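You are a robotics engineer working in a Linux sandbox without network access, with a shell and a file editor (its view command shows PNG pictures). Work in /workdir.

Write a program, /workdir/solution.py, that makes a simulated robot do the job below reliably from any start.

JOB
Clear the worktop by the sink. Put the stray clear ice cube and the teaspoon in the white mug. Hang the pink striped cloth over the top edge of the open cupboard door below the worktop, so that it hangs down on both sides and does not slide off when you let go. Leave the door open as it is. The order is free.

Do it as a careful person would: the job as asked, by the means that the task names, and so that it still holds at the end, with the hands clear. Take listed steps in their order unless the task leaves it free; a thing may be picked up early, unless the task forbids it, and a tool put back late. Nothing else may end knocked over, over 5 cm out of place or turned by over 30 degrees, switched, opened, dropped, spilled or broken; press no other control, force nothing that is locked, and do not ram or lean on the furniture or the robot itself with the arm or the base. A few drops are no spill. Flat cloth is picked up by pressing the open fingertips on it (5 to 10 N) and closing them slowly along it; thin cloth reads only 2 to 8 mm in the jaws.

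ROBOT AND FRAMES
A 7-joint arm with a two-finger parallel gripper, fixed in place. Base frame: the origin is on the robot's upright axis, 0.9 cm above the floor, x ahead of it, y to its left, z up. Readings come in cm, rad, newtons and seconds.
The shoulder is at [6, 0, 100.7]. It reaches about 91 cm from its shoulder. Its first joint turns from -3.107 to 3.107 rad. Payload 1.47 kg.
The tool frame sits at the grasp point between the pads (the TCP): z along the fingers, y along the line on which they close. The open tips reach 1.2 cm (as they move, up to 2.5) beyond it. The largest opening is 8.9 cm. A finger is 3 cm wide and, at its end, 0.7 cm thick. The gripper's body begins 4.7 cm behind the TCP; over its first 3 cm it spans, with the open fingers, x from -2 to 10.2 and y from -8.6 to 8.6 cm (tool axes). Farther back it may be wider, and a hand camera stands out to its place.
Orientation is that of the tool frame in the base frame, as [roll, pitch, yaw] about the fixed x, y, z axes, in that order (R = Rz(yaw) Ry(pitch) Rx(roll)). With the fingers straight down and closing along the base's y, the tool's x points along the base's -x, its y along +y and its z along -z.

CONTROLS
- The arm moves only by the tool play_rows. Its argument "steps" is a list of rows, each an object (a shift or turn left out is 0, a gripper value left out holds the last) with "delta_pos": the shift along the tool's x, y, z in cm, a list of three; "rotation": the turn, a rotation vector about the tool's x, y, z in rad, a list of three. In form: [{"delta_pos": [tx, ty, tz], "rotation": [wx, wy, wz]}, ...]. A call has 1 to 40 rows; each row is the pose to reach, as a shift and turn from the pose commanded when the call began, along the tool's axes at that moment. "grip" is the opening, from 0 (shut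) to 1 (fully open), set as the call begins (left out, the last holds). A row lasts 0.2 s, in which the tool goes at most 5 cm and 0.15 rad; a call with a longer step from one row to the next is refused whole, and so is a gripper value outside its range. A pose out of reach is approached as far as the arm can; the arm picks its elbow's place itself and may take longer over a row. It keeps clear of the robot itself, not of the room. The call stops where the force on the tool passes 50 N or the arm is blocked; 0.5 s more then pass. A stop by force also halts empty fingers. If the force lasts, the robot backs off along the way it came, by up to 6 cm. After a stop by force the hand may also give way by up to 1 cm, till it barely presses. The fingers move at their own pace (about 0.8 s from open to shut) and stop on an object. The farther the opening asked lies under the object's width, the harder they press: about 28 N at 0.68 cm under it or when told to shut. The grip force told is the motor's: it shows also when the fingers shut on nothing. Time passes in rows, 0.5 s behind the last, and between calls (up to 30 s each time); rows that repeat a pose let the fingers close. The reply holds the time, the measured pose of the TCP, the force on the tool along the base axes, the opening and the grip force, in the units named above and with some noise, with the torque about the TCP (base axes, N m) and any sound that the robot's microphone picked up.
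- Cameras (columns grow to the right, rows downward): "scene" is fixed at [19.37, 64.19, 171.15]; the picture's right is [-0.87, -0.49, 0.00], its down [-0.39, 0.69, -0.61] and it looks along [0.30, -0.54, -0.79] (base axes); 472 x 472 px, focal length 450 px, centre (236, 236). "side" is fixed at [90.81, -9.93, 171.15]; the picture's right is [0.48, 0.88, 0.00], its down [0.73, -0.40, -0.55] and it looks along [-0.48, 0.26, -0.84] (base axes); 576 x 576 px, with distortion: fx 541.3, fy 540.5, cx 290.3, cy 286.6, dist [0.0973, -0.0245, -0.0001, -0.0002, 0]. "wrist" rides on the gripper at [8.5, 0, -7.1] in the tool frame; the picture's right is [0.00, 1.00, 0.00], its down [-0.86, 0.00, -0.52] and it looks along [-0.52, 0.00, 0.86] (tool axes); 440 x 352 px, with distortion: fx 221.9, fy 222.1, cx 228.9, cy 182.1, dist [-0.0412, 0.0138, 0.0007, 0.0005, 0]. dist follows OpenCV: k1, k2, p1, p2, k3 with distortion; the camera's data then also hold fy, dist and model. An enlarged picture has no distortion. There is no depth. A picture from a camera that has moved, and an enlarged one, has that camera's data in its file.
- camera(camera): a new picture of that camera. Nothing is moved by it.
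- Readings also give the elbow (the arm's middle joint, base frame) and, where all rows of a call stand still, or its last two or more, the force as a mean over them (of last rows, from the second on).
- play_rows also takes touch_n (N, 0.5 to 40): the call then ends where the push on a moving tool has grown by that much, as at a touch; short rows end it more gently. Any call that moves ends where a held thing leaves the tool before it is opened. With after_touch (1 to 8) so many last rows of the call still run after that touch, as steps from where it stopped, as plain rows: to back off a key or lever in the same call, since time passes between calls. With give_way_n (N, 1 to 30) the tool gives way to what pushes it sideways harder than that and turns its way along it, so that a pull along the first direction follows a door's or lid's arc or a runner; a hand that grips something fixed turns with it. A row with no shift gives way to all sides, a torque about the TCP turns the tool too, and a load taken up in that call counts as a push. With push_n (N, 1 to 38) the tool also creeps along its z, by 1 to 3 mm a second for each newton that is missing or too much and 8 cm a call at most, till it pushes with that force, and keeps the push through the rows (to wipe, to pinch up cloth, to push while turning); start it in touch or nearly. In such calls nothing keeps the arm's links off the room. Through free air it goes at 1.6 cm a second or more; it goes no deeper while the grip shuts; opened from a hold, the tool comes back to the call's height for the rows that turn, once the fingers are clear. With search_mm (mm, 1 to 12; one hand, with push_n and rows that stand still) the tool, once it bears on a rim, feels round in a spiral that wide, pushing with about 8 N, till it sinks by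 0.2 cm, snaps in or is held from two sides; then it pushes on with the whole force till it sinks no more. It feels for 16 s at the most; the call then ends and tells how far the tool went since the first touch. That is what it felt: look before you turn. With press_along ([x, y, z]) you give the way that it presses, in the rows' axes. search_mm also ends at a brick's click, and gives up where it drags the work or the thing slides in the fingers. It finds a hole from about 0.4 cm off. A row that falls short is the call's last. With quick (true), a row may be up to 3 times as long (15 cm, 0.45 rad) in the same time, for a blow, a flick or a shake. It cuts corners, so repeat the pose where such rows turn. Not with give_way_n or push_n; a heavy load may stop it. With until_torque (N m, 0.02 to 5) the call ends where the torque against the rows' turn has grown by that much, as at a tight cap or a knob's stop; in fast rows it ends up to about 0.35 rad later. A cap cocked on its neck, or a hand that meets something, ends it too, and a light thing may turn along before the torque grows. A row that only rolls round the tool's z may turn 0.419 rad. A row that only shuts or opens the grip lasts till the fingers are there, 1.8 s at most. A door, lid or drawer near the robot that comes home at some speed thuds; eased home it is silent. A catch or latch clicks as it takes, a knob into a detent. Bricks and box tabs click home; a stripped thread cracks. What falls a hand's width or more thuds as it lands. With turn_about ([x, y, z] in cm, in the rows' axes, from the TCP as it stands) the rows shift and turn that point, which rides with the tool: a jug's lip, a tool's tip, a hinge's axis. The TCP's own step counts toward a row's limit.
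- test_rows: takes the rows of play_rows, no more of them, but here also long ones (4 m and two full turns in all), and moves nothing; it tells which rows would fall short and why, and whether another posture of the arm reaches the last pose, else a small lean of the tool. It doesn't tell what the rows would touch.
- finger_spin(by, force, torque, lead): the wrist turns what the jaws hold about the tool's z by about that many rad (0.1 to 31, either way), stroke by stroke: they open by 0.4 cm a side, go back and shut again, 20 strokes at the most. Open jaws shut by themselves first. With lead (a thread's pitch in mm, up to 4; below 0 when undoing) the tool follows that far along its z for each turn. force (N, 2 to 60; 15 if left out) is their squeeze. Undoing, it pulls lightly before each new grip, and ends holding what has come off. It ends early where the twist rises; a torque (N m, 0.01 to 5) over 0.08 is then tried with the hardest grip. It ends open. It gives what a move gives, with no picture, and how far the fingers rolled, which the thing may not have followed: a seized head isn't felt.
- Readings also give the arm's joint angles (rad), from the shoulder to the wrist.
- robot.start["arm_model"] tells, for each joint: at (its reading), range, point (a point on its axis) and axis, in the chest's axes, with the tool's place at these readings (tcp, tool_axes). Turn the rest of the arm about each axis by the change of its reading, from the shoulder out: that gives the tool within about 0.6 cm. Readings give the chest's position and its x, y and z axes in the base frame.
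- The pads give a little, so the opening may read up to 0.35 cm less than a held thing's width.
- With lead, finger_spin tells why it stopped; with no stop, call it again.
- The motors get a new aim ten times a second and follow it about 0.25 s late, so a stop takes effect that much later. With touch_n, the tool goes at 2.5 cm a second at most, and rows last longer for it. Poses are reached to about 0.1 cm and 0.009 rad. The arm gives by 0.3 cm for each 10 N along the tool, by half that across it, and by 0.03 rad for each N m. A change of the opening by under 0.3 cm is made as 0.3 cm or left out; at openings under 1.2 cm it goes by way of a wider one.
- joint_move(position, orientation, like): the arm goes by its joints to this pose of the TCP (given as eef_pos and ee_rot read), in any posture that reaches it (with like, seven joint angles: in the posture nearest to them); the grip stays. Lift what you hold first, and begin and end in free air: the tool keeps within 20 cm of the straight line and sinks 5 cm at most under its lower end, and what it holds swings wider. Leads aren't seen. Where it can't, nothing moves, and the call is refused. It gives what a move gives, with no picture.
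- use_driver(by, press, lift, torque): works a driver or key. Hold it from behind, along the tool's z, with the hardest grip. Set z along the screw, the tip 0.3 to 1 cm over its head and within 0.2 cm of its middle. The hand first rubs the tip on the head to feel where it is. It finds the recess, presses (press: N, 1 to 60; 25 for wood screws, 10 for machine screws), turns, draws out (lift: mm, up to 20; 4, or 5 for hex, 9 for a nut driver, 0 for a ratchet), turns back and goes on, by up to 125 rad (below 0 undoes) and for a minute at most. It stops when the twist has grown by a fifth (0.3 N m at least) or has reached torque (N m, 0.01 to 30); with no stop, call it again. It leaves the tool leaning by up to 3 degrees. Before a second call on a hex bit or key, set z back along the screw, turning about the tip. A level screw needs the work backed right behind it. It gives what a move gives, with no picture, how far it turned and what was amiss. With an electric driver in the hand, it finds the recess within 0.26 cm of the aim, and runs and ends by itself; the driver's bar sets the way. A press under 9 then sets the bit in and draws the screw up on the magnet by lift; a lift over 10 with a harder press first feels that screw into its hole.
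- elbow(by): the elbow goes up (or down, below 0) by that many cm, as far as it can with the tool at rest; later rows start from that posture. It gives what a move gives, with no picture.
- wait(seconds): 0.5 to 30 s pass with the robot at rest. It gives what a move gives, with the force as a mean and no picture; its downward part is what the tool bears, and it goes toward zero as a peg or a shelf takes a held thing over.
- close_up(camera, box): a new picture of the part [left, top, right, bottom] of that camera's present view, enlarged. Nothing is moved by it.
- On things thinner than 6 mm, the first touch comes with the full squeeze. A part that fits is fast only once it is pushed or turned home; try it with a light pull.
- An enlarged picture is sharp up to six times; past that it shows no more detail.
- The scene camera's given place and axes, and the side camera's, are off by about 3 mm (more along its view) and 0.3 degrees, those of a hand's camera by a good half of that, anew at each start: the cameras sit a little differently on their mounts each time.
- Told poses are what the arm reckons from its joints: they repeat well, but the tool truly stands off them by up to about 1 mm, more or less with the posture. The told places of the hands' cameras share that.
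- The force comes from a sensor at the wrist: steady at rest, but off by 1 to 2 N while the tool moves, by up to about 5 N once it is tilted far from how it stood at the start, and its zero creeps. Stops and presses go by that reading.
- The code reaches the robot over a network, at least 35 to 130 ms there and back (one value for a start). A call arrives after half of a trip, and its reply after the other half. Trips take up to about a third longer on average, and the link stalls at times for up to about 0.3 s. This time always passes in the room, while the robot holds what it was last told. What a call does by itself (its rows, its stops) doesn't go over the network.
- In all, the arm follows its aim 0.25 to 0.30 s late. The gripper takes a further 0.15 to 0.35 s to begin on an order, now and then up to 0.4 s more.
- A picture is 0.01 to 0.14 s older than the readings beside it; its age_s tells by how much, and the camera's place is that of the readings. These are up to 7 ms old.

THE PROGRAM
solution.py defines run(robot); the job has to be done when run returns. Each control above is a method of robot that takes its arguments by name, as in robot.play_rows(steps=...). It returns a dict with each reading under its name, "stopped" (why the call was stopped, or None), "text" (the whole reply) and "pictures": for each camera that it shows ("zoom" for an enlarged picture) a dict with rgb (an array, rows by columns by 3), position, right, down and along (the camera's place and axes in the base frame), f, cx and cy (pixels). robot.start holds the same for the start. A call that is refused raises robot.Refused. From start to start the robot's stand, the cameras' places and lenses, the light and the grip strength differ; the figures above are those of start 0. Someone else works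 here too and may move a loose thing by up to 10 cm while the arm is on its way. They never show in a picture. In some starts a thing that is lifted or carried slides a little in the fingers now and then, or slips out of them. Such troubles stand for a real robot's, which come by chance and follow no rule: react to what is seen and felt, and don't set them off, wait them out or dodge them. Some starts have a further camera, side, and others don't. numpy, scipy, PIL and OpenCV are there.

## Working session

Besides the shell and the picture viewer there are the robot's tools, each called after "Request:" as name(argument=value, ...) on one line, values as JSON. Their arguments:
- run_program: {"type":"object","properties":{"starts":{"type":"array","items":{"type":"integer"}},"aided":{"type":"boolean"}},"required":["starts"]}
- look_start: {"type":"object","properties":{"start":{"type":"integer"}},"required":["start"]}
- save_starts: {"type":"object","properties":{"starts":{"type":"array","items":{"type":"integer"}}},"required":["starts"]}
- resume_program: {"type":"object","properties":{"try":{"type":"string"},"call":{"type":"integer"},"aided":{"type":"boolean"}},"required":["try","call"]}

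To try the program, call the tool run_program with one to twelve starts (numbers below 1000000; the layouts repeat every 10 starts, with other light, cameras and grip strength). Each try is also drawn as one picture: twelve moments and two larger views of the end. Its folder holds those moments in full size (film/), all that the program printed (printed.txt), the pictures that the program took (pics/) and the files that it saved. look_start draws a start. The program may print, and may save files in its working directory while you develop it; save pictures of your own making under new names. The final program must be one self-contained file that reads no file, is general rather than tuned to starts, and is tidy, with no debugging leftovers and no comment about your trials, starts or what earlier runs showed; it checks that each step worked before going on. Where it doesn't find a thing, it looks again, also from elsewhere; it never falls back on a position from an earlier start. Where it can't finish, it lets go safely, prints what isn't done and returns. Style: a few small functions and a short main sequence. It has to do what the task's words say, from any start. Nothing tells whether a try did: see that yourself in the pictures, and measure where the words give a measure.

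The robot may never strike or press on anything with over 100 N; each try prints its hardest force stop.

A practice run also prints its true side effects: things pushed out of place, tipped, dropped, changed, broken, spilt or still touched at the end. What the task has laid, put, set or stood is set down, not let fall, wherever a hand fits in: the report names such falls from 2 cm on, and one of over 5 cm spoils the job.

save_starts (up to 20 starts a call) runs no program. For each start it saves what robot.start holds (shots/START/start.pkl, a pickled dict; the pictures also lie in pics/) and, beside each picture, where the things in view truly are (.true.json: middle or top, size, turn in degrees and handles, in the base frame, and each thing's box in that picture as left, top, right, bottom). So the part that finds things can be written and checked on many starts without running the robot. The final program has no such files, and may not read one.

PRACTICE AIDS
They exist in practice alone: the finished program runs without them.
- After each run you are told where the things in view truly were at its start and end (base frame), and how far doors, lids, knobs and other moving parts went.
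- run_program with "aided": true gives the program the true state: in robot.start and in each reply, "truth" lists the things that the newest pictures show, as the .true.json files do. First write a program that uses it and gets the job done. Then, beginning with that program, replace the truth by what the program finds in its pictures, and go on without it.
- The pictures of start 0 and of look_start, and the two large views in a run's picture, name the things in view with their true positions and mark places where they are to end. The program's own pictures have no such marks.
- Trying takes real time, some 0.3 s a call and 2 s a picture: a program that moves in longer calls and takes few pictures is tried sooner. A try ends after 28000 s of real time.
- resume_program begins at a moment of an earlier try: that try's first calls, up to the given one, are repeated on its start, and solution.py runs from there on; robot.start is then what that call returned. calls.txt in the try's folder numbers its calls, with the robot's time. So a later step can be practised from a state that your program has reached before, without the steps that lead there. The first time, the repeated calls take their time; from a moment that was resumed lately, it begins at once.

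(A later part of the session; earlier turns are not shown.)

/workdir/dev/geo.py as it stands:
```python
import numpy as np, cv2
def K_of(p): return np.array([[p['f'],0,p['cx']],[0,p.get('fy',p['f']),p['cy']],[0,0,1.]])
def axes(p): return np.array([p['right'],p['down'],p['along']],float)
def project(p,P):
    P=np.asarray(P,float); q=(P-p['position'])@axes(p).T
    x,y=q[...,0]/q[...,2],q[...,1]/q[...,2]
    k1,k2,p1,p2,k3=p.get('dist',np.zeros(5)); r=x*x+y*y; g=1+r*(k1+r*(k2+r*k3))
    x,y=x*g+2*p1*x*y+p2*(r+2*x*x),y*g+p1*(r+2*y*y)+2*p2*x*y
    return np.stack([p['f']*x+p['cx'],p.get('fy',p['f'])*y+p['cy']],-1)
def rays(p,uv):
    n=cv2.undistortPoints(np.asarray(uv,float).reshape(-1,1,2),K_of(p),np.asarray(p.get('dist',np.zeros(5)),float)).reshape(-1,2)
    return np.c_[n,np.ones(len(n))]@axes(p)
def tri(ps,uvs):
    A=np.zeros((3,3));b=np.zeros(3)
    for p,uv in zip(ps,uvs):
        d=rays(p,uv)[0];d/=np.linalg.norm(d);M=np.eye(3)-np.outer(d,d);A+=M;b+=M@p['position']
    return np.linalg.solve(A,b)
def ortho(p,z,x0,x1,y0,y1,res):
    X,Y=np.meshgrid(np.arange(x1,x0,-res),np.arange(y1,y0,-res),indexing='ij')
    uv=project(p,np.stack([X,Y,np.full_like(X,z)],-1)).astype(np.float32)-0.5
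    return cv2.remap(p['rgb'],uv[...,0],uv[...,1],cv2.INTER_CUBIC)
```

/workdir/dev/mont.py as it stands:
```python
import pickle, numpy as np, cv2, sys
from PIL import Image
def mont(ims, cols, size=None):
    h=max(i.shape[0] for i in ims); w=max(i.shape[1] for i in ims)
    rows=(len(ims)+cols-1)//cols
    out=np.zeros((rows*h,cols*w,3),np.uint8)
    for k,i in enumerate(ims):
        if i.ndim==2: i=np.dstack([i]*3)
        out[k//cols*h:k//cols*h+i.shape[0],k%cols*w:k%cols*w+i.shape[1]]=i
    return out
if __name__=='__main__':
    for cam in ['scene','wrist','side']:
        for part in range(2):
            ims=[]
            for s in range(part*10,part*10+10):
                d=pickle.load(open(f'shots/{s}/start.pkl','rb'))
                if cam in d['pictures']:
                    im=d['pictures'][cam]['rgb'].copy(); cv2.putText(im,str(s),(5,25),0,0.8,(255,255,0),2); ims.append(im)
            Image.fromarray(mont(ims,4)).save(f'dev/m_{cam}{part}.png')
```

View /workdir/dev/a.png

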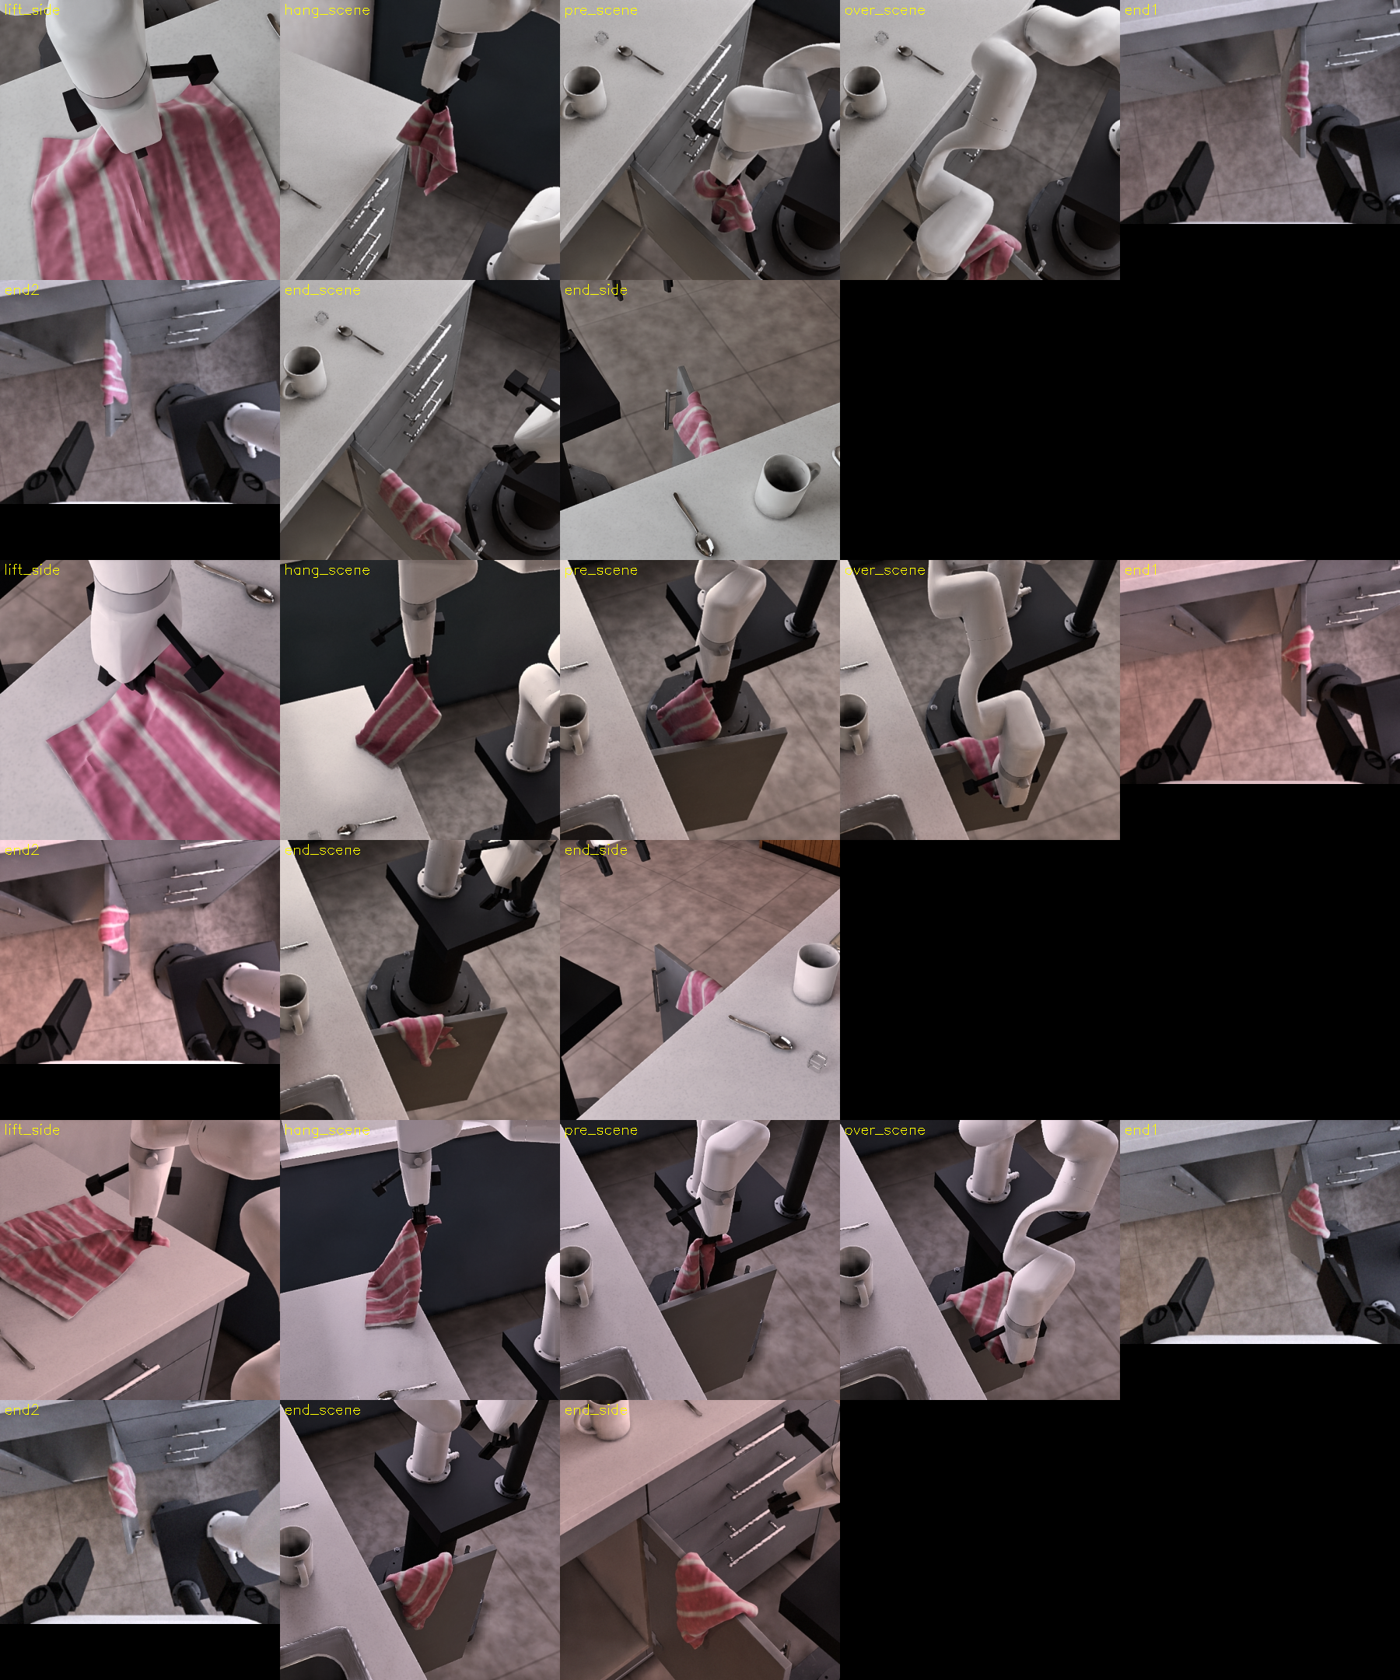

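```bash
cd /workdir; cat > dev/rec.py <<'E'

# ---- dev recorder ----
import pickle as _pk, sys as _sys, io as _io
class _Rec:
    def __init__(s,r): s._r=r; s.start=r.start; s.Refused=r.Refused; s.log=[]; s.truth={t['name']:t for t in r.start.get('truth',[])}; s.f=open('trace.txt','w'); s.label=None
    def __getattr__(s,n):
        def call(**kw):
            r=getattr(s._r,n)(**kw)
            who='<'.join(f.f_code.co_name for f in _frames())
            now={t['name']:t for t in r.get('truth',[])}; s.truth.update(now)
            if r.get('pictures'):
                s.log.append(dict(who=s.label or who,pic=list(r['pictures'].values())[0],truth=dict(s.truth),now=list(now),p=getattr(s,'_p',None),rot=getattr(s,'_rot',None),width=getattr(s,'_w',None)))
                s.f.write(f"pic {len(s.log)-1} {s.label or who} "+str([(k[:3],t['centre'],t.get('yaw'),t.get('tilt')) for k,t in now.items() if 'sink' not in k])+"\n")
            elif 'eef_pos' in r:
                s._p,s._rot,s._w=r['eef_pos'],r['ee_rot'],r['width']
                s.f.write(f"{r['clock']} {who} { {k:v for k,v in kw.items() if k not in ('steps','position','orientation','like')} } p={r['eef_pos']} r={r['ee_rot']} w={r['width']} F={r['wrist_force']} j={r['joint angles']} {(r['stopped'] or '')[:110]} {[ (k,v) for k,v in r.items() if 'sound' in k or 'hear' in k]}\n")
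            s.f.flush()
            return r
        return call
def _frames():
    f=_sys._getframe(2); out=[]
    while f and f.f_code.co_name not in('run','<module>') and len(out)<5: out.append(f); f=f.f_back
    return out
_run=run
def run(robot):
    rec=_Rec(robot)
    try: _run(rec)
    finally: _pk.dump(rec.log,open('log.pkl','wb'))
E
cat > dev/aided.py <<'E'
SHOULDER=np.array([6,0,100.7]); NADIR=np.radians(31.1); UP=np.array([0,0,1.])
def tip(w):
    y=3.5465-(8.9-w)/2
    return 1.2+np.sqrt(5.5**2-y*y)-4.2039
def aim(yaw=0.,tilt=0.):
    return Rot.from_euler('ZY',[yaw,-tilt]).as_matrix()@np.diag([1.,-1,-1])
def stretch(p,R):
    q=np.asarray(p)-24.7*R[:,2]-SHOULDER; a=q@R[:,2]
    return np.hypot(a,np.sqrt(q@q-a*a)-7.6)
def az(p): return np.arctan2(p[1],p[0]-6)
class Arm:
    def __init__(s,robot): s.robot=robot; s.take(robot.start)
    def take(s,r):
        s.last=r; s.p=np.array(r['eef_pos'],float); s.R=Rot.from_euler('xyz',r['ee_rot']).as_matrix(); s.w=r['width']; return r
    def move(s,p,R=None,step=3.,turn=.12,**kw):
        R=s.R if R is None else R
        while True:
            d=s.R.T@(np.array(p)-s.p); w=Rot.from_matrix(s.R.T@R).as_rotvec()
            n=int(max(1,np.ceil(np.linalg.norm(d)/step),np.ceil(np.linalg.norm(w)/turn)))
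            rows=[dict(delta_pos=(d*k/n).tolist(),rotation=(w*k/n).tolist()) for k in range(1,min(n,40)+1)]
            r=s.take(s.robot.play_rows(steps=rows,**kw))
            if n<=40 or r['stopped']: return r
    def grip(s,w): return s.take(s.robot.play_rows(steps=[{}],grip=w/8.9))
    def view(s,c,yaw=0,tilt=NADIR,**kw):
        R=aim(yaw,tilt); s.move(np.array(c)-R@[8.5,0,-7.1],R,**kw)
    def shot(s,n,P=None,h=None,box=None):
        s.robot.label=n
        if P is not None:
            c=dict(position=s.p+s.R@[8.5,0,-7.1],right=s.R[:,1],down=s.R@[-.856,0,-.517],along=s.R@[-.517,0,.856],f=222,cx=225,cy=180)
            u,v=project(c,P); u=np.clip(u,h*1.25,440-h*1.25); v=np.clip(v,h,352-h); box=[int(u-h*1.25),int(v-h),int(u+h*1.25),int(v+h)]
        s.robot.camera(camera='wrist') if box is None else s.robot.close_up(camera='wrist',box=box)
def run(robot):
    a=Arm(robot); T=robot.truth
    R=aim(0,NADIR)
    a.take(robot.joint_move(position=(np.array([52,12,142])-R@[8.5,0,-7.1]).tolist(),orientation=Rot.from_matrix(R).as_euler('xyz').tolist(),like=[0.2,-0.2,0,1.4,0,1.3,0.2]))
    a.shot('over')
    for v in (0,110):
        for u in (0,141,282): a.shot('tile',box=[u,v,u+158,v+126])
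    z0=T['ice cube']['foot_top_z'][0]
    def mug():
        m=np.array(T['mug']['centre']); my=np.radians(T['mug']['yaw']); m[:2]-=1.9*np.array([np.cos(my),np.sin(my)]); m[2]=z0+9.5; return m
    for k in range(3):
        c=np.array(T['ice cube']['centre'])
        a.view([c[0]-2,c[1],z0+28],grip=1); a.shot('cube',c,65)
        c=np.array(T['ice cube']['centre']); y=(np.radians(T['ice cube']['yaw'])-az(c)+np.pi/4)%(np.pi/2)-np.pi/4+az(c)
        for t in np.radians([12,18,24,30]):
            R=aim(y,t)
            if stretch(c+[0,0,13],R)<63.5: break
        a.move(c-R@[0,0,tip(2.6)+6],R,grip=0.6); a.shot('precube',c,60)
        a.move(c-R@[0,0,tip(2.6)+0.5],R,step=0.5,touch_n=3)
        a.move(c-R@[0,0,tip(2.6)],R)
        a.grip(1.7)
        if a.w<2: a.move(a.p+[0,0,12],grip=1); continue
        a.move(a.p+[-2,0,13]); a.shot('heldcube',a.p+R@[0,0,2.4],50)
        for j in range(2):
            m=mug()
            for t in np.radians([12,18,24,30]):
                R=aim(az(m),t)
                if stretch(m+[0,0,6],R)<63: break
            a.move(m-R@[0,0,6.5],R); a.shot('mugcube',m,90)
            if np.linalg.norm(m-mug())<0.5: break
        if a.w<2: continue
        a.move(m-R@[0,0,-2.2],R,step=0.3,touch_n=2)
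        if a.last['stopped']: a.move(a.p-R@[0,0,0.3])
        a.grip(a.w+0.6); a.move(m-R@[0,0,6.5],R)
        a.view(m+[-2,0,20],az(m),grip=1); a.shot('inmug',m,65)
        if np.linalg.norm(np.array(T['ice cube']['centre'])[:2]-m[:2])<3: break
    for k in range(3):
        s=np.array(T['teaspoon']['centre'])
        a.view([s[0]-5,s[1],z0+28],grip=1); a.shot('spoon',s,90)
        s=np.array(T['teaspoon']['centre']); sy=np.radians(T['teaspoon']['yaw']); d=np.array([np.cos(sy),np.sin(sy),0])
        t=np.radians(50); R=aim(sy,t); g=s-4.5*d; g[2]=z0; corner=np.array([-1.5,0,tip(2.5)])
        a.move(g+[0,0,5]-R@corner,R,grip=0.3); a.shot('prespoon',s,100)
        a.move(g+[0,0,1.5]-R@corner,R)
        a.move(g+[0,0,-1]-R@corner,R,step=0.15,touch_n=3)
        a.move(a.p+[0,0,0.1],R); a.grip(0)
        bowl=corner+11.5*np.array([np.cos(t),0,np.sin(t)])+1.0*np.array([np.sin(t),0,-np.cos(t)])
        a.move(a.p+[2,0,8],step=2); a.shot('heldspoon',a.p+a.R@bowl,75)
        if a.w<0.3: continue
        a.move(a.p+[2,0,12])
        for j in range(2):
            m=mug(); R2=aim(az(m)-np.radians(145),np.radians(-28))
            if j==0:
                a.move(np.array([g[0]+8,g[1],z0+12])-R2@bowl,R2); a.shot('heldspoon2',a.p+a.R@bowl,75)
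            a.move(m+[0,0,2]-R2@bowl,R2); a.shot('mugspoon',m,75)
            if np.linalg.norm(m-mug())<0.5: break
        if a.w<0.3: continue
        c=np.array(T['ice cube']['centre'])-m; f=np.array([R2[0,0],R2[1,0],0]); f/=np.linalg.norm(f); l=np.cross(UP,f)
        off=max([i*f+j*l for i,j in [(2.2,0),(1.5,1),(1.5,-1),(0,1.5),(0,-1.5),(-1,0),(-.8,1),(-.8,-1)]],key=lambda o:np.linalg.norm((o-c)[:2]))
        a.move(m+off+[0,0,-5]-R2@bowl,R2,step=0.6,touch_n=2)
        a.move(m+off+[0,0,-9.5]-R2@bowl,R2,step=0.15,touch_n=1.5)
        print('bowl tip',np.round(a.p+a.R@bowl-[m[0],m[1],z0],2),np.round(off,1),np.round(c,1))
        a.shot('touch')
        a.grip(2.5); a.shot('rel'); a.move(a.p-a.R@[0,0,4]); a.move(a.p+[0,0,6])
        a.view(m+[-2,0,25],az(m),grip=1); a.shot('inmug2',m,65)
        break
    for i,(c,yaw,tilt) in enumerate([((34,16),np.pi/2,NADIR),((34,34),np.pi/2,0.3),((34,54),np.pi/2,0)]):
        a.view([*c,z0+28],yaw,tilt); a.shot('door%d'%i)
    a.view([52,-8,z0+45]); a.shot('cloth')
    C=np.array(T['bar cloth']['own_corners']); e=(C[0]+C[1])/2; d=C[3]-C[0]; d[2]=0; d/=np.linalg.norm(d); yaw=np.arctan2(d[1],d[0])
    g=e+4.5*d; R=aim(yaw+np.pi/2)
    a.move([g[0],g[1],z0+12],R,grip=0.6); a.shot('precloth')
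    a.move([g[0],g[1],z0+3.3],R)
    a.move([g[0],g[1],z0+1],R,step=0.15,touch_n=4)
    for gr in (0.6,0.45,0.3,0.15,0): a.take(robot.play_rows(steps=[{}]*4,grip=gr,push_n=7))
    a.move(a.p+[0,0,5],step=1); a.shot('lift')
    a.move([g[0]-4,g[1],z0+22],step=2); a.shot('lift2')
    a.move([g[0]-4,g[1],z0+30],step=2); a.shot('lift3')
    a.move([g[0]-4,g[1]-5,z0+15],step=2); a.shot('lift4')
    a.move([g[0]-4,g[1]+5,z0+25],step=2); a.shot('lift5')
E
(echo "import numpy as np, cv2; from scipy.spatial.transform import Rotation as Rot"; cat dev/geo.py dev/aided.py dev/rec.py) > solution.py
```

```text
(no output)
```

Request:
run_program(starts=[1,2,3,5,6,7,8,9], aided=true)

```text
start 1: the program ran to its end; ended at 167 s after 136 calls; force stops 0; side effects: none; picture: runs/005_start1/film.png
truly, at the start (base frame, cm): ice cube middle [67.4, 17.3, 92.8], turned -1.0 degrees; mug middle [57.6, 35.2, 96.3], turned 89.0 degrees; teaspoon middle [55.4, 17.4, 92.3], turned -1.0 degrees; bar cloth middle [70.1, -6.8, 91.6], its own corners [[54.7, 9.2, 91.8], [54.2, -21.1, 91.7], [84.5, -22.2, 91.7], [85.1, 8.1, 91.6]], 100% lying open
truly, at the end (base frame, cm): ice cube middle [58.4, 33.8, 93.5], turned 33.0 degrees; mug middle [57.5, 35.0, 96.3], turned 89.0 degrees; teaspoon middle [56.0, 25.4, 92.3], turned -8.0 degrees; bar cloth middle [70.1, -6.8, 91.6], its own corners [[54.7, 9.2, 91.8], [54.2, -21.1, 91.7], [84.5, -22.2, 91.7], [85.1, 8.1, 91.6]], 100% lying open
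truly, parts that move: top sink unit drawer slides from 0 (shut) to 475 (open) mm: 0 at the start, 0 to 0 on the way, 0 at the end; second sink unit drawer slides from 0 (shut) to 475 (open) mm: 0 at the start, 0 to 0 on the way, 0 at the end

start 2: the program ran to its end; ended at 116 s after 76 calls; force stops 0; side effects: bar cloth is still touched; picture: runs/005_start2/film.png
truly, at the start (base frame, cm): ice cube middle [71.5, 11.3, 92.2], turned -4.0 degrees; mug middle [62.6, 29.6, 95.6], turned 86.0 degrees; teaspoon middle [59.5, 12.0, 91.6], turned -4.0 degrees; bar cloth middle [72.9, -13.0, 91.0], its own corners [[58.4, 3.8, 91.1], [56.2, -26.4, 91.0], [86.5, -29.1, 91.0], [88.6, 1.1, 91.0]], 100% lying open
truly, at the end (base frame, cm): ice cube middle [64.0, 28.3, 92.9], turned 37.0 degrees; mug middle [62.6, 29.5, 95.6], turned 87.0 degrees; teaspoon middle [63.0, 28.9, 97.5], turned -116.0 degrees; bar cloth middle [58.6, -7.8, 101.6], its own corners [[55.5, -2.1, 102.3], [51.4, -8.7, 103.0], [60.4, -16.7, 91.3], [59.7, -8.6, 91.0]], 15% lying open; top sink unit drawer middle [71.0, -3.6, 78.6], slid to 0.0 (shut 0.0, open 47.5)
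truly, parts that move: top sink unit drawer slides from 0 (shut) to 475 (open) mm: 0 at the start, 0 to 0 on the way, 0 at the end; second sink unit drawer slides from 0 (shut) to 475 (open) mm: 0 at the start, 0 to 0 on the way, 0 at the end
bowl tip [-1.16 -1.93  0.74] [-1.1 -1.9  0. ] [ 0.6  0.2 -7.5]

start 3: the program ran to its end; ended at 109 s after 76 calls; force stops 0; side effects: bar cloth is still touched; picture: runs/005_start3/film.png
truly, at the start (base frame, cm): ice cube middle [68.5, 20.6, 92.3], turned 3.0 degrees; mug middle [57.7, 37.9, 95.7], turned 93.0 degrees; teaspoon middle [56.5, 20.0, 91.7], turned 3.0 degrees; bar cloth middle [72.5, -3.4, 91.1], its own corners [[56.2, 11.8, 91.2], [57.4, -18.5, 91.1], [87.8, -17.9, 91.2], [86.6, 12.4, 91.1]], 100% lying open
truly, at the end (base frame, cm): ice cube middle [59.2, 36.8, 93.0], turned 45.0 degrees; mug middle [57.7, 37.7, 95.7], turned 94.0 degrees; teaspoon middle [58.1, 37.2, 97.6], turned -106.0 degrees; bar cloth middle [57.6, -0.2, 101.3], its own corners [[55.0, 1.8, 102.3], [56.0, 0.3, 102.2], [55.8, -9.0, 91.2], [62.2, 1.2, 91.2]], 17% lying open
bowl tip [-0.74 -2.04  0.77] [-0.8 -2.1  0. ] [ 0.7  0.5 -7.5]

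start 5: the program ran to its end; ended at 107 s after 76 calls; force stops 0; side effects: bar cloth is still touched; picture: runs/005_start5/film.png
truly, at the start (base frame, cm): ice cube middle [68.9, 18.3, 91.8], turned 5.0 degrees; mug middle [57.4, 35.1, 95.3], turned 95.0 degrees; teaspoon middle [57.0, 17.2, 91.2], turned 5.0 degrees; bar cloth middle [73.9, -5.5, 90.6], its own corners [[57.1, 8.9, 90.8], [59.5, -21.2, 90.7], [89.8, -19.4, 90.7], [87.4, 10.8, 90.6]], 100% lying open
truly, at the end (base frame, cm): ice cube middle [59.0, 34.0, 92.5], turned 38.0 degrees; mug middle [57.4, 35.0, 95.3], turned 95.0 degrees; teaspoon middle [57.9, 34.4, 97.2], turned -115.0 degrees; bar cloth middle [59.2, -0.9, 102.3], its own corners [[53.9, 2.5, 103.7], [54.4, 1.9, 104.8], [61.4, -15.3, 90.6], [63.5, 7.3, 90.6]], 20% lying open
bowl tip [-0.89 -1.98  0.61] [-0.8 -2.   0. ] [ 0.8  0.4 -7.5]

start 6: the program ran to its end; ended at 109 s after 76 calls; force stops 0; side effects: bar cloth is still touched; picture: runs/005_start6/film.png
truly, at the start (base frame, cm): ice cube middle [72.1, 12.0, 92.4], turned -5.0 degrees; mug middle [63.8, 30.7, 95.9], turned 85.0 degrees; teaspoon middle [60.1, 13.1, 91.9], turned -5.0 degrees; bar cloth middle [72.8, -12.2, 91.2], its own corners [[58.7, 5.0, 91.4], [55.8, -25.1, 91.3], [85.9, -28.7, 91.3], [88.9, 1.4, 91.2]], 100% lying open
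truly, at the end (base frame, cm): ice cube middle [63.8, 30.4, 93.1], turned 11.0 degrees; mug middle [63.7, 30.7, 95.9], turned 85.0 degrees; teaspoon middle [64.4, 29.6, 97.5], turned -138.0 degrees; bar cloth middle [57.9, -5.6, 102.7], its own corners [[56.0, -6.6, 103.6], [55.6, -11.3, 103.3], [52.6, -12.2, 91.4], [61.3, 2.9, 91.2]], 14% lying open; top sink unit drawer middle [71.2, -2.8, 78.8], slid to 0.0 (shut 0.0, open 47.5)
truly, parts that move: top sink unit drawer slides from 0 (shut) to 475 (open) mm: 0 at the start, 0 to 0 on the way, 0 at the end
bowl tip [-1.17 -1.89  4.18] [-1.  -1.9  0. ] [ 0.8  0.5 -7.5]

start 7: the program ran to its end; ended at 170 s after 136 calls; force stops 0; side effects: none; picture: runs/005_start7/film.png
truly, at the start (base frame, cm): ice cube middle [65.9, 15.9, 91.4], turned 0.0 degrees; mug middle [55.9, 33.7, 94.9], turned 90.0 degrees; teaspoon middle [53.9, 15.9, 90.9], turned 0.0 degrees; bar cloth middle [68.9, -8.2, 90.2], its own corners [[53.3, 7.6, 90.4], [53.2, -22.6, 90.3], [83.6, -23.3, 90.3], [83.7, 6.9, 90.2]], 100% lying open
truly, at the end (base frame, cm): ice cube middle [56.7, 32.2, 92.1], turned 33.0 degrees; mug middle [55.9, 33.6, 94.9], turned 91.0 degrees; teaspoon middle [58.2, 26.0, 90.9], turned -123.0 degrees; bar cloth middle [68.9, -8.2, 90.2], its own corners [[53.3, 7.6, 90.4], [53.2, -22.6, 90.3], [83.6, -23.3, 90.3], [83.7, 6.9, 90.2]], 100% lying open
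truly, parts that move: top sink unit drawer slides from 0 (shut) to 475 (open) mm: 0 at the start, 0 to 0 on the way, 0 at the end; second sink unit drawer slides from 0 (shut) to 475 (open) mm: 0 at the start, 0 to 0 on the way, 0 at the end

start 8: the program ran to its end; ended at 115 s after 76 calls; force stops 0; side effects: bar cloth is still touched; picture: runs/005_start8/film.png
truly, at the start (base frame, cm): ice cube middle [65.3, 20.1, 92.3], turned 4.0 degrees; mug middle [54.1, 37.2, 95.7], turned 94.0 degrees; teaspoon middle [53.3, 19.3, 91.7], turned 4.0 degrees; bar cloth middle [69.8, -3.7, 91.0], its own corners [[53.2, 11.0, 91.2], [55.0, -19.2, 91.1], [85.4, -17.9, 91.1], [83.6, 12.3, 91.0]], 100% lying open
truly, at the end (base frame, cm): ice cube middle [55.7, 35.8, 93.0], turned 38.0 degrees; mug middle [54.0, 37.0, 95.7], turned 95.0 degrees; teaspoon middle [54.4, 36.5, 97.6], turned -107.0 degrees; bar cloth middle [55.1, -0.7, 101.2], its own corners [[51.8, 0.9, 102.5], [52.5, 0.5, 102.4], [54.2, -8.3, 91.0], [57.4, 4.3, 91.2]], 17% lying open; top sink unit drawer middle [66.7, 5.3, 78.6], slid to 0.0 (shut 0.0, open 47.5)
truly, parts that move: top sink unit drawer slides from 0 (shut) to 475 (open) mm: 0 at the start, 0 to 0 on the way, 0 at the end; second sink unit drawer slides from 0 (shut) to 475 (open) mm: 0 at the start, 0 to 0 on the way, 0 at the end
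bowl tip [-0.73 -2.1   0.72] [-0.7 -2.1  0. ] [ 1.   0.1 -7.5]

start 9: the program ran to its end; ended at 103 s after 75 calls; force stops 0; side effects: bar cloth is still touched; picture: runs/005_start9/film.png
truly, at the start (base frame, cm): ice cube middle [70.0, 11.4, 91.6], turned -7.0 degrees; mug middle [62.2, 30.2, 95.1], turned 83.0 degrees; teaspoon middle [58.1, 12.8, 91.0], turned -7.0 degrees; bar cloth middle [69.9, -12.9, 90.4], its own corners [[56.4, 4.7, 90.6], [52.5, -25.3, 90.4], [82.6, -29.8, 90.5], [86.5, 0.2, 90.4]], 100% lying open
truly, at the end (base frame, cm): ice cube middle [63.2, 29.1, 92.3], turned 45.0 degrees; mug middle [62.0, 30.1, 95.1], turned 83.0 degrees; teaspoon middle [62.8, 28.9, 96.9], turned -133.0 degrees; bar cloth middle [55.7, -7.0, 101.7], its own corners [[55.0, 1.4, 103.2], [49.4, -4.5, 103.7], [60.2, -15.6, 90.4], [58.9, -7.4, 90.4]], 21% lying open
bowl tip [-1.17 -1.94  0.61] [-1.  -1.9  0. ] [ 0.8  0.5 -7.5]
```

```bash
cd /workdir; for s in 1 7; do echo == $s; sed -E "s/ j=\[[^]]*\]//; s/\('(bar|mug)'[^)]*\),? ?//g; s/r=\[[^]]*\]//; s/stopped in row//" runs/005_start$s/trace.txt | grep -v tile | cut -c1-170 | sed -n '3,62p' | grep -E "pic|w=0\.|grip" ; done; tail -12 runs/005_start1/trace.txt | cut -c1-300
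```

```text
== 1
6.7 move<view {'grip': 1} p=[61.7, 17.38, 108.92]  w=8.87 F=[0.1, -0.4, 0.4]  []
pic 7 cube [('ice', [67.4, 17.3, 92.8], -1.0, 0), ('tea', [55.4, 17.4, 92.3], -1.0, 0), ]
8.0 move {'grip': 0.6} p=[65.67, 17.38, 101.27]  w=5.28 F=[-0.1, 0.2, 0.3]  []
pic 8 precube [('ice', [67.4, 17.3, 92.8], -1.0, 0), ('tea', [55.4, 17.4, 92.3], -1.0, 0), ]
13.1 grip {'grip': 0.19101123595505617} p=[66.89, 17.24, 95.29]  w=2.61 F=[-0.2, -0.1, 0.2]  []
pic 9 heldcube [('ice', [65.4, 17.3, 105.8], -1.0, 0), ('tea', [55.4, 17.4, 92.3], -1.0, 0), ]
pic 10 mugcube [('ice', [57.0, 32.8, 104.5], 33.0, 0), ('tea', [55.4, 17.4, 92.3], -1.0, 0), ]
24.3 grip {'grip': 0.36067415730337077} p=[57.94, 33.62, 99.16]  w=3.07 F=[0.3, 0.0, 4.3]  []
26.7 move<view {'grip': 1} p=[52.54, 31.33, 110.63]  w=8.87 F=[-0.3, -0.4, 0.2]  []
pic 11 inmug [('ice', [58.4, 33.8, 93.5], 33.0, 0), ('tea', [55.4, 17.4, 92.3], -1.0, 0), ]
28.7 move<view {'grip': 1} p=[46.74, 17.47, 108.91]  w=8.87 F=[0.0, -0.3, 0.1]  []
pic 12 spoon [('ice', [58.4, 33.8, 93.5], 33.0, 0), ('tea', [55.4, 17.4, 92.3], -1.0, 0), ]
30.6 move {'grip': 0.3} p=[50.05, 17.49, 99.31]  w=2.64 F=[-0.1, -0.7, 0.9]  []
pic 13 prespoon [('ice', [58.4, 33.8, 93.5], 33.0, 0), ('tea', [55.4, 17.4, 92.3], -1.0, 0), ]
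36.8 grip {'grip': 0.0} p=[49.93, 17.49, 94.5]  w=0.0 F=[-0.2, -1.0, 3.6]  1: the held thing left the tool; the commanded pose is now the measured one []
38.3 move {} p=[51.93, 17.51, 102.5]  w=0.0 F=[0.1, -0.4, 1.0]  []
pic 14 heldspoon [('ice', [58.4, 33.8, 93.5], 33.0, 0), ('tea', [55.7, 17.9, 92.3], 0.0, 5), ]
39.5 move<view {'grip': 1} p=[47.08, 17.84, 108.96]  w=8.29 F=[-0.2, -0.4, 0.0]  []
pic 15 spoon [('ice', [58.4, 33.8, 93.5], 33.0, 0), ('tea', [55.7, 17.9, 92.3], 0.0, 5), ]
41.5 move {'grip': 0.3} p=[50.29, 17.91, 99.28]  w=2.67 F=[-0.3, -0.7, 1.3]  []
pic 16 prespoon [('ice', [58.4, 33.8, 93.5], 33.0, 0), ('tea', [55.7, 17.9, 92.3], 0.0, 5), ]
47.5 grip {'grip': 0.0} p=[50.24, 17.97, 94.42]  w=0.87 F=[-0.6, -0.8, 1.7]  []
49.2 move {} p=[52.25, 17.88, 102.32]  w=0.0 F=[-0.4, -0.8, 0.9]  5: the held thing left the tool; the commanded pose is now the measured one []
pic 17 heldspoon [('ice', [58.4, 33.8, 93.5], 33.0, 0), ('tea', [55.0, 17.9, 92.3], 0.0, 5), ]
50.5 move<view {'grip': 1} p=[46.32, 17.87, 109.06]  w=8.87 F=[0.2, -0.4, 0.5]  []
pic 18 spoon [('ice', [58.4, 33.8, 93.5], 33.0, 0), ('tea', [55.0, 17.9, 92.3], 0.0, 5), ]
52.4 move {'grip': 0.3} p=[49.56, 17.93, 99.22]  w=2.61 F=[-0.3, -0.6, 1.0]  []
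pic 19 prespoon [('ice', [58.4, 33.8, 93.5], 33.0, 0), ('tea', [55.0, 17.9, 92.3], 0.0, 5), ]
58.5 grip {'grip': 0.0} p=[49.58, 17.9, 94.4]  w=0.87 F=[-0.4, -0.4, 1.0]  []
60.1 move {} p=[51.54, 17.85, 102.37]  w=0.87 F=[-0.3, -0.6, 0.6]  []
pic 20 heldspoon [('ice', [58.4, 33.8, 93.5], 33.0, 0), ('tea', [56.9, 17.8, 100.3], 0.0, 5), ]
61.8 move {} p=[53.53, 17.83, 114.41]  w=0.87 F=[-0.2, -0.7, 0.5]  []
64.3 move {} p=[56.36, 18.35, 115.28]  w=0.0 F=[0.0, -0.2, 0.5]  11: the held thing left the tool; the commanded pose is now the measured one [('heard', 'thud')]
pic 21 heldspoon2 [('ice', [58.4, 33.8, 93.5], 33.0, 0), ('tea', [56.0, 25.8, 92.3], -8.0, 17), ]
66.7 move {} p=[57.79, 33.89, 115.55]  w=0.0 F=[-0.8, -0.2, -0.1]  []
pic 22 mugspoon [('ice', [58.4, 33.8, 93.5], 33.0, 0), ('tea', [56.0, 25.4, 92.3], -8.0, 18), ]
70.3 move<view {} p=[44.9, 22.31, 111.74]  w=0.0 F=[-0.8, 0.3, 0.2]  []
pic 23 door0 [('ice', [58.4, 33.8, 93.5], 33.0, 0), ('tea', [56.0, 25.4, 92.3], -8.0, 18), ]
71.1 move<view {} p=[44.78, 22.35, 111.66]  w=0.0 F=[-0.8, 0.2, -0.2]  []
pic 24 door1 [('ice', [58.4, 33.8, 93.5], 33.0, 0), ('tea', [56.0, 25.4, 92.3], -8.0, 18), ]
71.9 move<view {} p=[44.66, 22.35, 111.62]  w=0.0 F=[-0.8, 0.3, 0.1]  []
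pic 25 door2 [('ice', [58.4, 33.8, 93.5], 33.0, 0), ('tea', [56.0, 25.4, 92.3], -8.0, 18), ]
72.7 move<view {} p=[44.66, 22.34, 111.58]  w=0.0 F=[-0.6, 0.3, 0.0]  []
pic 26 cloth [('ice', [58.4, 33.8, 93.5], 33.0, 0), ('tea', [56.0, 25.4, 92.3], -8.0, 18), ]
74.0 move {'grip': 0.6} p=[44.76, 22.1, 111.39]  w=5.31 F=[-0.9, 0.4, -0.2]  []
== 7
6.2 move<view {'grip': 1} p=[60.36, 15.93, 107.67]  w=8.88 F=[0.8, 0.0, -0.2]  []
pic 7 cube [('ice', [65.9, 15.9, 91.4], 0.0, 0), ('tea', [53.9, 15.9, 90.9], 0.0, 0), ]
8.2 move {'grip': 0.6} p=[64.08, 15.8, 99.69]  w=5.29 F=[0.1, -0.1, 0.2]  []
pic 8 precube [('ice', [65.9, 15.9, 91.4], 0.0, 0), ('tea', [53.9, 15.9, 90.9], 0.0, 0), ]
14.4 grip {'grip': 0.19101123595505617} p=[65.4, 15.93, 93.77]  w=2.6 F=[0.1, -0.3, 0.0]  []
pic 9 heldcube [('ice', [63.8, 16.0, 104.5], 0.0, 0), ('tea', [53.9, 15.9, 90.9], 0.0, 0), ]
pic 10 mugcube [('ice', [55.3, 31.4, 103.6], 32.0, 0), ('tea', [53.9, 15.9, 90.9], 0.0, 0), ]
26.3 grip {'grip': 0.3595505617977528} p=[56.2, 32.02, 97.85]  w=3.2 F=[-0.1, -0.3, 0.2]  []
29.1 move<view {'grip': 1} p=[50.91, 29.87, 109.16]  w=8.83 F=[0.1, 0.0, 0.0]  []
pic 11 inmug [('ice', [56.7, 32.2, 92.1], 33.0, 0), ('tea', [53.9, 15.9, 90.9], 0.0, 0), ]
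30.9 move<view {'grip': 1} p=[45.21, 15.94, 107.6]  w=8.83 F=[0.0, -0.1, -0.5]  []
pic 12 spoon [('ice', [56.7, 32.2, 92.1], 33.0, 0), ('tea', [53.9, 15.9, 90.9], 0.0, 0), ]
32.3 move {'grip': 0.3} p=[48.46, 15.92, 97.87]  w=2.71 F=[0.4, -0.2, -0.6]  []
pic 13 prespoon [('ice', [56.7, 32.2, 92.1], 33.0, 0), ('tea', [53.9, 15.9, 90.9], 0.0, 0), ]
38.4 grip {'grip': 0.0} p=[48.48, 15.93, 93.12]  w=0.0 F=[-0.3, 0.0, 2.4]  []
39.9 move {} p=[50.43, 15.85, 101.01]  w=0.0 F=[0.1, -0.1, -0.2]  []
pic 14 heldspoon [('ice', [56.7, 32.2, 92.1], 33.0, 0), ('tea', [54.1, 16.0, 90.9], -2.0, 5), ]
41.1 move<view {'grip': 1} p=[45.51, 16.08, 107.56]  w=7.13 F=[0.3, -0.4, -0.4]  []
pic 15 spoon [('ice', [56.7, 32.2, 92.1], 33.0, 0), ('tea', [54.1, 16.0, 90.9], -2.0, 5), ]
43.0 move {'grip': 0.3} p=[48.69, 16.21, 97.85]  w=2.65 F=[0.3, 0.0, 0.0]  []
pic 16 prespoon [('ice', [56.7, 32.2, 92.1], 33.0, 0), ('tea', [54.1, 16.0, 90.9], -2.0, 5), ]
50.5 grip {'grip': 0.0} p=[48.65, 16.23, 93.09]  w=0.0 F=[-0.2, 0.1, 2.2]  1: the held thing left the tool; the commanded pose is now the measured one []
52.0 move {} p=[50.66, 16.24, 101.08]  w=0.0 F=[0.3, -0.1, -0.3]  []
pic 17 heldspoon [('ice', [56.7, 32.2, 92.1], 33.0, 0), ('tea', [54.4, 15.5, 90.9], -4.0, 0), ]
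53.4 move<view {'grip': 1} p=[45.75, 15.53, 107.62]  w=8.88 F=[0.0, -0.2, -0.4]  []
pic 18 spoon [('ice', [56.7, 32.2, 92.1], 33.0, 0), ('tea', [54.4, 15.5, 90.9], -4.0, 0), ]
54.7 move {'grip': 0.3} p=[48.98, 15.92, 97.85]  w=2.65 F=[0.1, 0.0, -0.5]  []
pic 19 prespoon [('ice', [56.7, 32.2, 92.1], 33.0, 0), ('tea', [54.4, 15.5, 90.9], -4.0, 0), ]
61.4 grip {'grip': 0.0} p=[49.02, 15.87, 92.98]  w=0.87 F=[0.0, 0.0, -0.6]  []
62.9 move {} p=[51.05, 15.86, 101.1]  w=0.87 F=[0.5, -0.2, -0.6]  []
pic 20 heldspoon [('ice', [56.7, 32.2, 92.1], 33.0, 0), ('tea', [56.5, 15.5, 98.9], -4.0, 1), ]
64.5 move {} p=[53.03, 15.78, 112.99]  w=0.87 F=[0.4, -0.3, -0.9]  []
68.2 move {} p=[57.53, 16.52, 114.35]  w=0.0 F=[0.1, -0.2, -0.3]  17: the held thing left the tool; the commanded pose is now the measured one [('heard', 'thud')]
pic 21 heldspoon2 [('ice', [56.7, 32.2, 92.1], 33.0, 0), ('tea', [58.1, 26.1, 90.9], -123.0, 9), ]
70.2 move {} p=[56.32, 32.52, 114.18]  w=0.0 F=[0.0, 0.4, 0.2]  []
pic 22 mugspoon [('ice', [56.7, 32.2, 92.1], 33.0, 0), ('tea', [58.2, 26.0, 90.9], -123.0, 3), ]
74.0 move<view {} p=[43.76, 21.17, 110.41]  w=0.0 F=[0.2, -0.1, 0.1]  []
pic 23 door0 [('ice', [56.7, 32.2, 92.1], 33.0, 0), ('tea', [58.2, 26.0, 90.9], -123.0, 3), ]
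74.8 move<view {} p=[43.76, 21.17, 110.4]  w=0.0 F=[0.2, 0.0, 0.0]  []
pic 24 door1 [('ice', [56.7, 32.2, 92.1], 33.0, 0), ('tea', [58.2, 26.0, 90.9], -123.0, 3), ]
75.6 move<view {} p=[43.76, 21.17, 110.41]  w=0.0 F=[0.2, 0.1, 0.0]  []
pic 25 door2 [('ice', [56.7, 32.2, 92.1], 33.0, 0), ('tea', [58.2, 26.0, 90.9], -123.0, 3), ]
76.4 move<view {} p=[43.76, 21.17, 110.4]  w=0.0 F=[0.2, 0.1, 0.0]  []
pic 26 cloth [('ice', [56.7, 32.2, 92.1], 33.0, 0), ('tea', [58.2, 26.0, 90.9], -123.0, 3), ]
157.6  {'grip': 0.15, 'push_n': 7} p=[48.64, 5.02, 94.38] r=[-3.077, -0.173, 2.306] w=1.36 F=[1.4, 3.3, 6.3] j=[-2.234, -1.906, 0.764, 1.92, 1.566, 2.594, 3.058]  []
159.4  {'grip': 0, 'push_n': 7} p=[48.62, 4.94, 94.25] r=[-3.072, -0.171, 2.299] w=0.0 F=[2.6, 1.8, 6.6] j=[-2.232, -1.909, 0.766, 1.923, 1.564, 2.592, 3.063]  []
160.9 move {} p=[48.56, 4.83, 98.95] r=[-3.069, -0.176, 2.295] w=0.0 F=[-0.5, 0.7, -0.7] j=[-2.244, -1.756, 0.752, 1.815, 1.442, 2.578, 3.039]  []
pic 28 lift [('ice', [58.4, 33.8, 93.5], 33.0, 0), ('mug', [57.5, 35.0, 96.3], 89.0, 0), ('tea', [56.0, 25.4, 92.3], -8.0, 18), ('bar', [70.1, -6.8, 91.6], None, None)]
163.2 move {} p=[53.49, -3.5, 109.96] r=[-3.065, -0.176, 2.304] w=0.0 F=[-0.4, 0.5, -0.4] j=[-2.623, -1.407, 0.695, 1.283, 1.52, 2.63, 3.056]  []
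pic 29 lift2 [('ice', [58.4, 33.8, 93.5], 33.0, 0), ('mug', [57.5, 35.0, 96.3], 89.0, 0), ('tea', [56.0, 25.4, 92.3], -8.0, 18), ('bar', [70.1, -6.8, 91.6], None, None)]
164.0 move {} p=[53.51, -3.5, 110.2] r=[-3.056, -0.18, 2.302] w=0.0 F=[-0.6, 0.6, -0.4] j=[-2.628, -1.396, 0.696, 1.262, 1.517, 2.632, 3.063]  []
pic 30 lift3 [('ice', [58.4, 33.8, 93.5], 33.0, 0), ('mug', [57.5, 35.0, 96.3], 89.0, 0), ('tea', [56.0, 25.4, 92.3], -8.0, 18), ('bar', [70.1, -6.8, 91.6], None, None)]
165.6 move {} p=[54.94, -11.1, 106.53] r=[-3.058, -0.182, 2.302] w=0.0 F=[-0.5, 0.4, -0.4] j=[-2.754, -1.445, 0.77, 1.269, 1.541, 2.543, 2.967]  []
pic 31 lift4 [('ice', [58.4, 33.8, 93.5], 33.0, 0), ('mug', [57.5, 35.0, 96.3], 89.0, 0), ('tea', [56.0, 25.4, 92.3], -8.0, 18), ('bar', [70.1, -6.8, 91.6], None, None)]
167.0 move {} p=[54.85, -7.38, 110.16] r=[-3.056, -0.18, 2.302] w=0.0 F=[-0.5, 0.8, -0.3] j=[-2.712, -1.347, 0.757, 1.173, 1.529, 2.58, 3.061]  []
pic 32 lift5 [('ice', [58.4, 33.8, 93.5], 33.0, 0), ('mug', [57.5, 35.0, 96.3], 89.0, 0), ('tea', [56.0, 25.4, 92.3], -8.0, 18), ('bar', [70.1, -6.8, 91.6], None, None)]
```

```bash
cd /workdir; (echo "import numpy as np, cv2; from scipy.spatial.transform import Rotation as Rot"; cat dev/geo.py; sed '/^def run/,$d' dev/aided.py; cat <<'E'
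def run(robot):
    a=Arm(robot); T=robot.truth
    R=aim(0,NADIR)
    a.take(robot.joint_move(position=(np.array([52,0,125])-R@[8.5,0,-7.1]).tolist(),orientation=Rot.from_matrix(R).as_euler('xyz').tolist(),like=[0.2,-0.2,0,1.4,0,1.3,0.2]))
    s=np.array(T['teaspoon']['centre']); z0=T['teaspoon']['foot_top_z'][0]
    a.view([s[0],s[1],z0+25]); a.shot('top',s,70)
    a.view([s[0],s[1]-20,z0+18],-np.pi/2,np.radians(-30))
    a.view([s[0],s[1]-24,z0+4.5],-np.pi/2,np.radians(-48),step=1,touch_n=4)
    a.shot('low'); a.shot('lowz',s,60)
    a.shot('lowz',s-[3.5,0,0],32); a.shot('lowz',s+[3.5,0,0],32)
E
cat dev/rec.py) > solution.py
```

```text
(no output)
```

Request:
run_program(starts=[7], aided=true)

```text
start 7: the program ran to its end; ended at 14 s after 9 calls; force stops 0; side effects: none; picture: runs/006_start7/film.png
truly, at the start (base frame, cm): ice cube middle [65.9, 15.9, 91.4], turned 0.0 degrees; mug middle [55.9, 33.7, 94.9], turned 90.0 degrees; teaspoon middle [53.9, 15.9, 90.9], turned 0.0 degrees; bar cloth middle [68.9, -8.2, 90.2], its own corners [[53.3, 7.6, 90.4], [53.2, -22.6, 90.3], [83.6, -23.3, 90.3], [83.7, 6.9, 90.2]], 100% lying open
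truly, at the end (base frame, cm): ice cube middle [65.9, 15.9, 91.4], turned 0.0 degrees; mug middle [55.9, 33.7, 94.9], turned 90.0 degrees; teaspoon middle [53.9, 15.9, 90.9], turned 0.0 degrees; bar cloth middle [68.9, -8.2, 90.2], its own corners [[53.3, 7.6, 90.4], [53.2, -22.6, 90.3], [83.6, -23.3, 90.3], [83.7, 6.9, 90.2]], 100% lying open
truly, parts that move: top sink unit drawer slides from 0 (shut) to 475 (open) mm: 0 at the start, 0 to 0 on the way, 0 at the end; second sink unit drawer slides from 0 (shut) to 475 (open) mm: 0 at the start, 0 to 0 on the way, 0 at the end
```

```bash
cd /workdir; cat > dev/t.py <<'E'
import pickle,sys; sys.path.insert(0,'dev')
from mont import *; from geo import *
L=pickle.load(open('runs/006_start7/log.pkl','rb'))
s=np.array(L[0]['truth']['teaspoon']['centre']); z0=90.12
res=0.0125
X,Z=np.meshgrid(np.arange(-8,8,res),np.arange(2.5,-1,-res))
out=[]
for k in (2,3,4):
    p=L[k]['pic']; uv=project(p,np.stack([s[0]+X,s[1]+0*X,z0+Z],-1)).astype(np.float32)-.5
    im=cv2.remap(p['rgb'],uv[...,0],uv[...,1],cv2.INTER_CUBIC)
    for z in (0,0.5,1,1.5): im[int((2.5-z)/res),::6]=(255,0,0)
    for x in range(-7,8): im[::6,int((x+8)/res)]=(0,0,255)
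    out.append(im)
X,Y=np.meshgrid(np.arange(-8,8,res),np.arange(2,-2,-res))
p=L[0]['pic']; uv=project(p,np.stack([s[0]+X,s[1]+Y,z0+0.9+0*X],-1)).astype(np.float32)-.5
im=cv2.remap(p['rgb'],uv[...,0],uv[...,1],cv2.INTER_CUBIC)
for z in (-1.5,-1,-.5,0,0.5,1,1.5): im[int((2-z)/res),::6]=(255,0,0)
for x in range(-7,8): im[::6,int((x+8)/res)]=(0,0,255)
out.append(im)
Image.fromarray(np.vstack(out)).save('dev/a.png')
E
python3 dev/t.py
```

```text
(no output)
```

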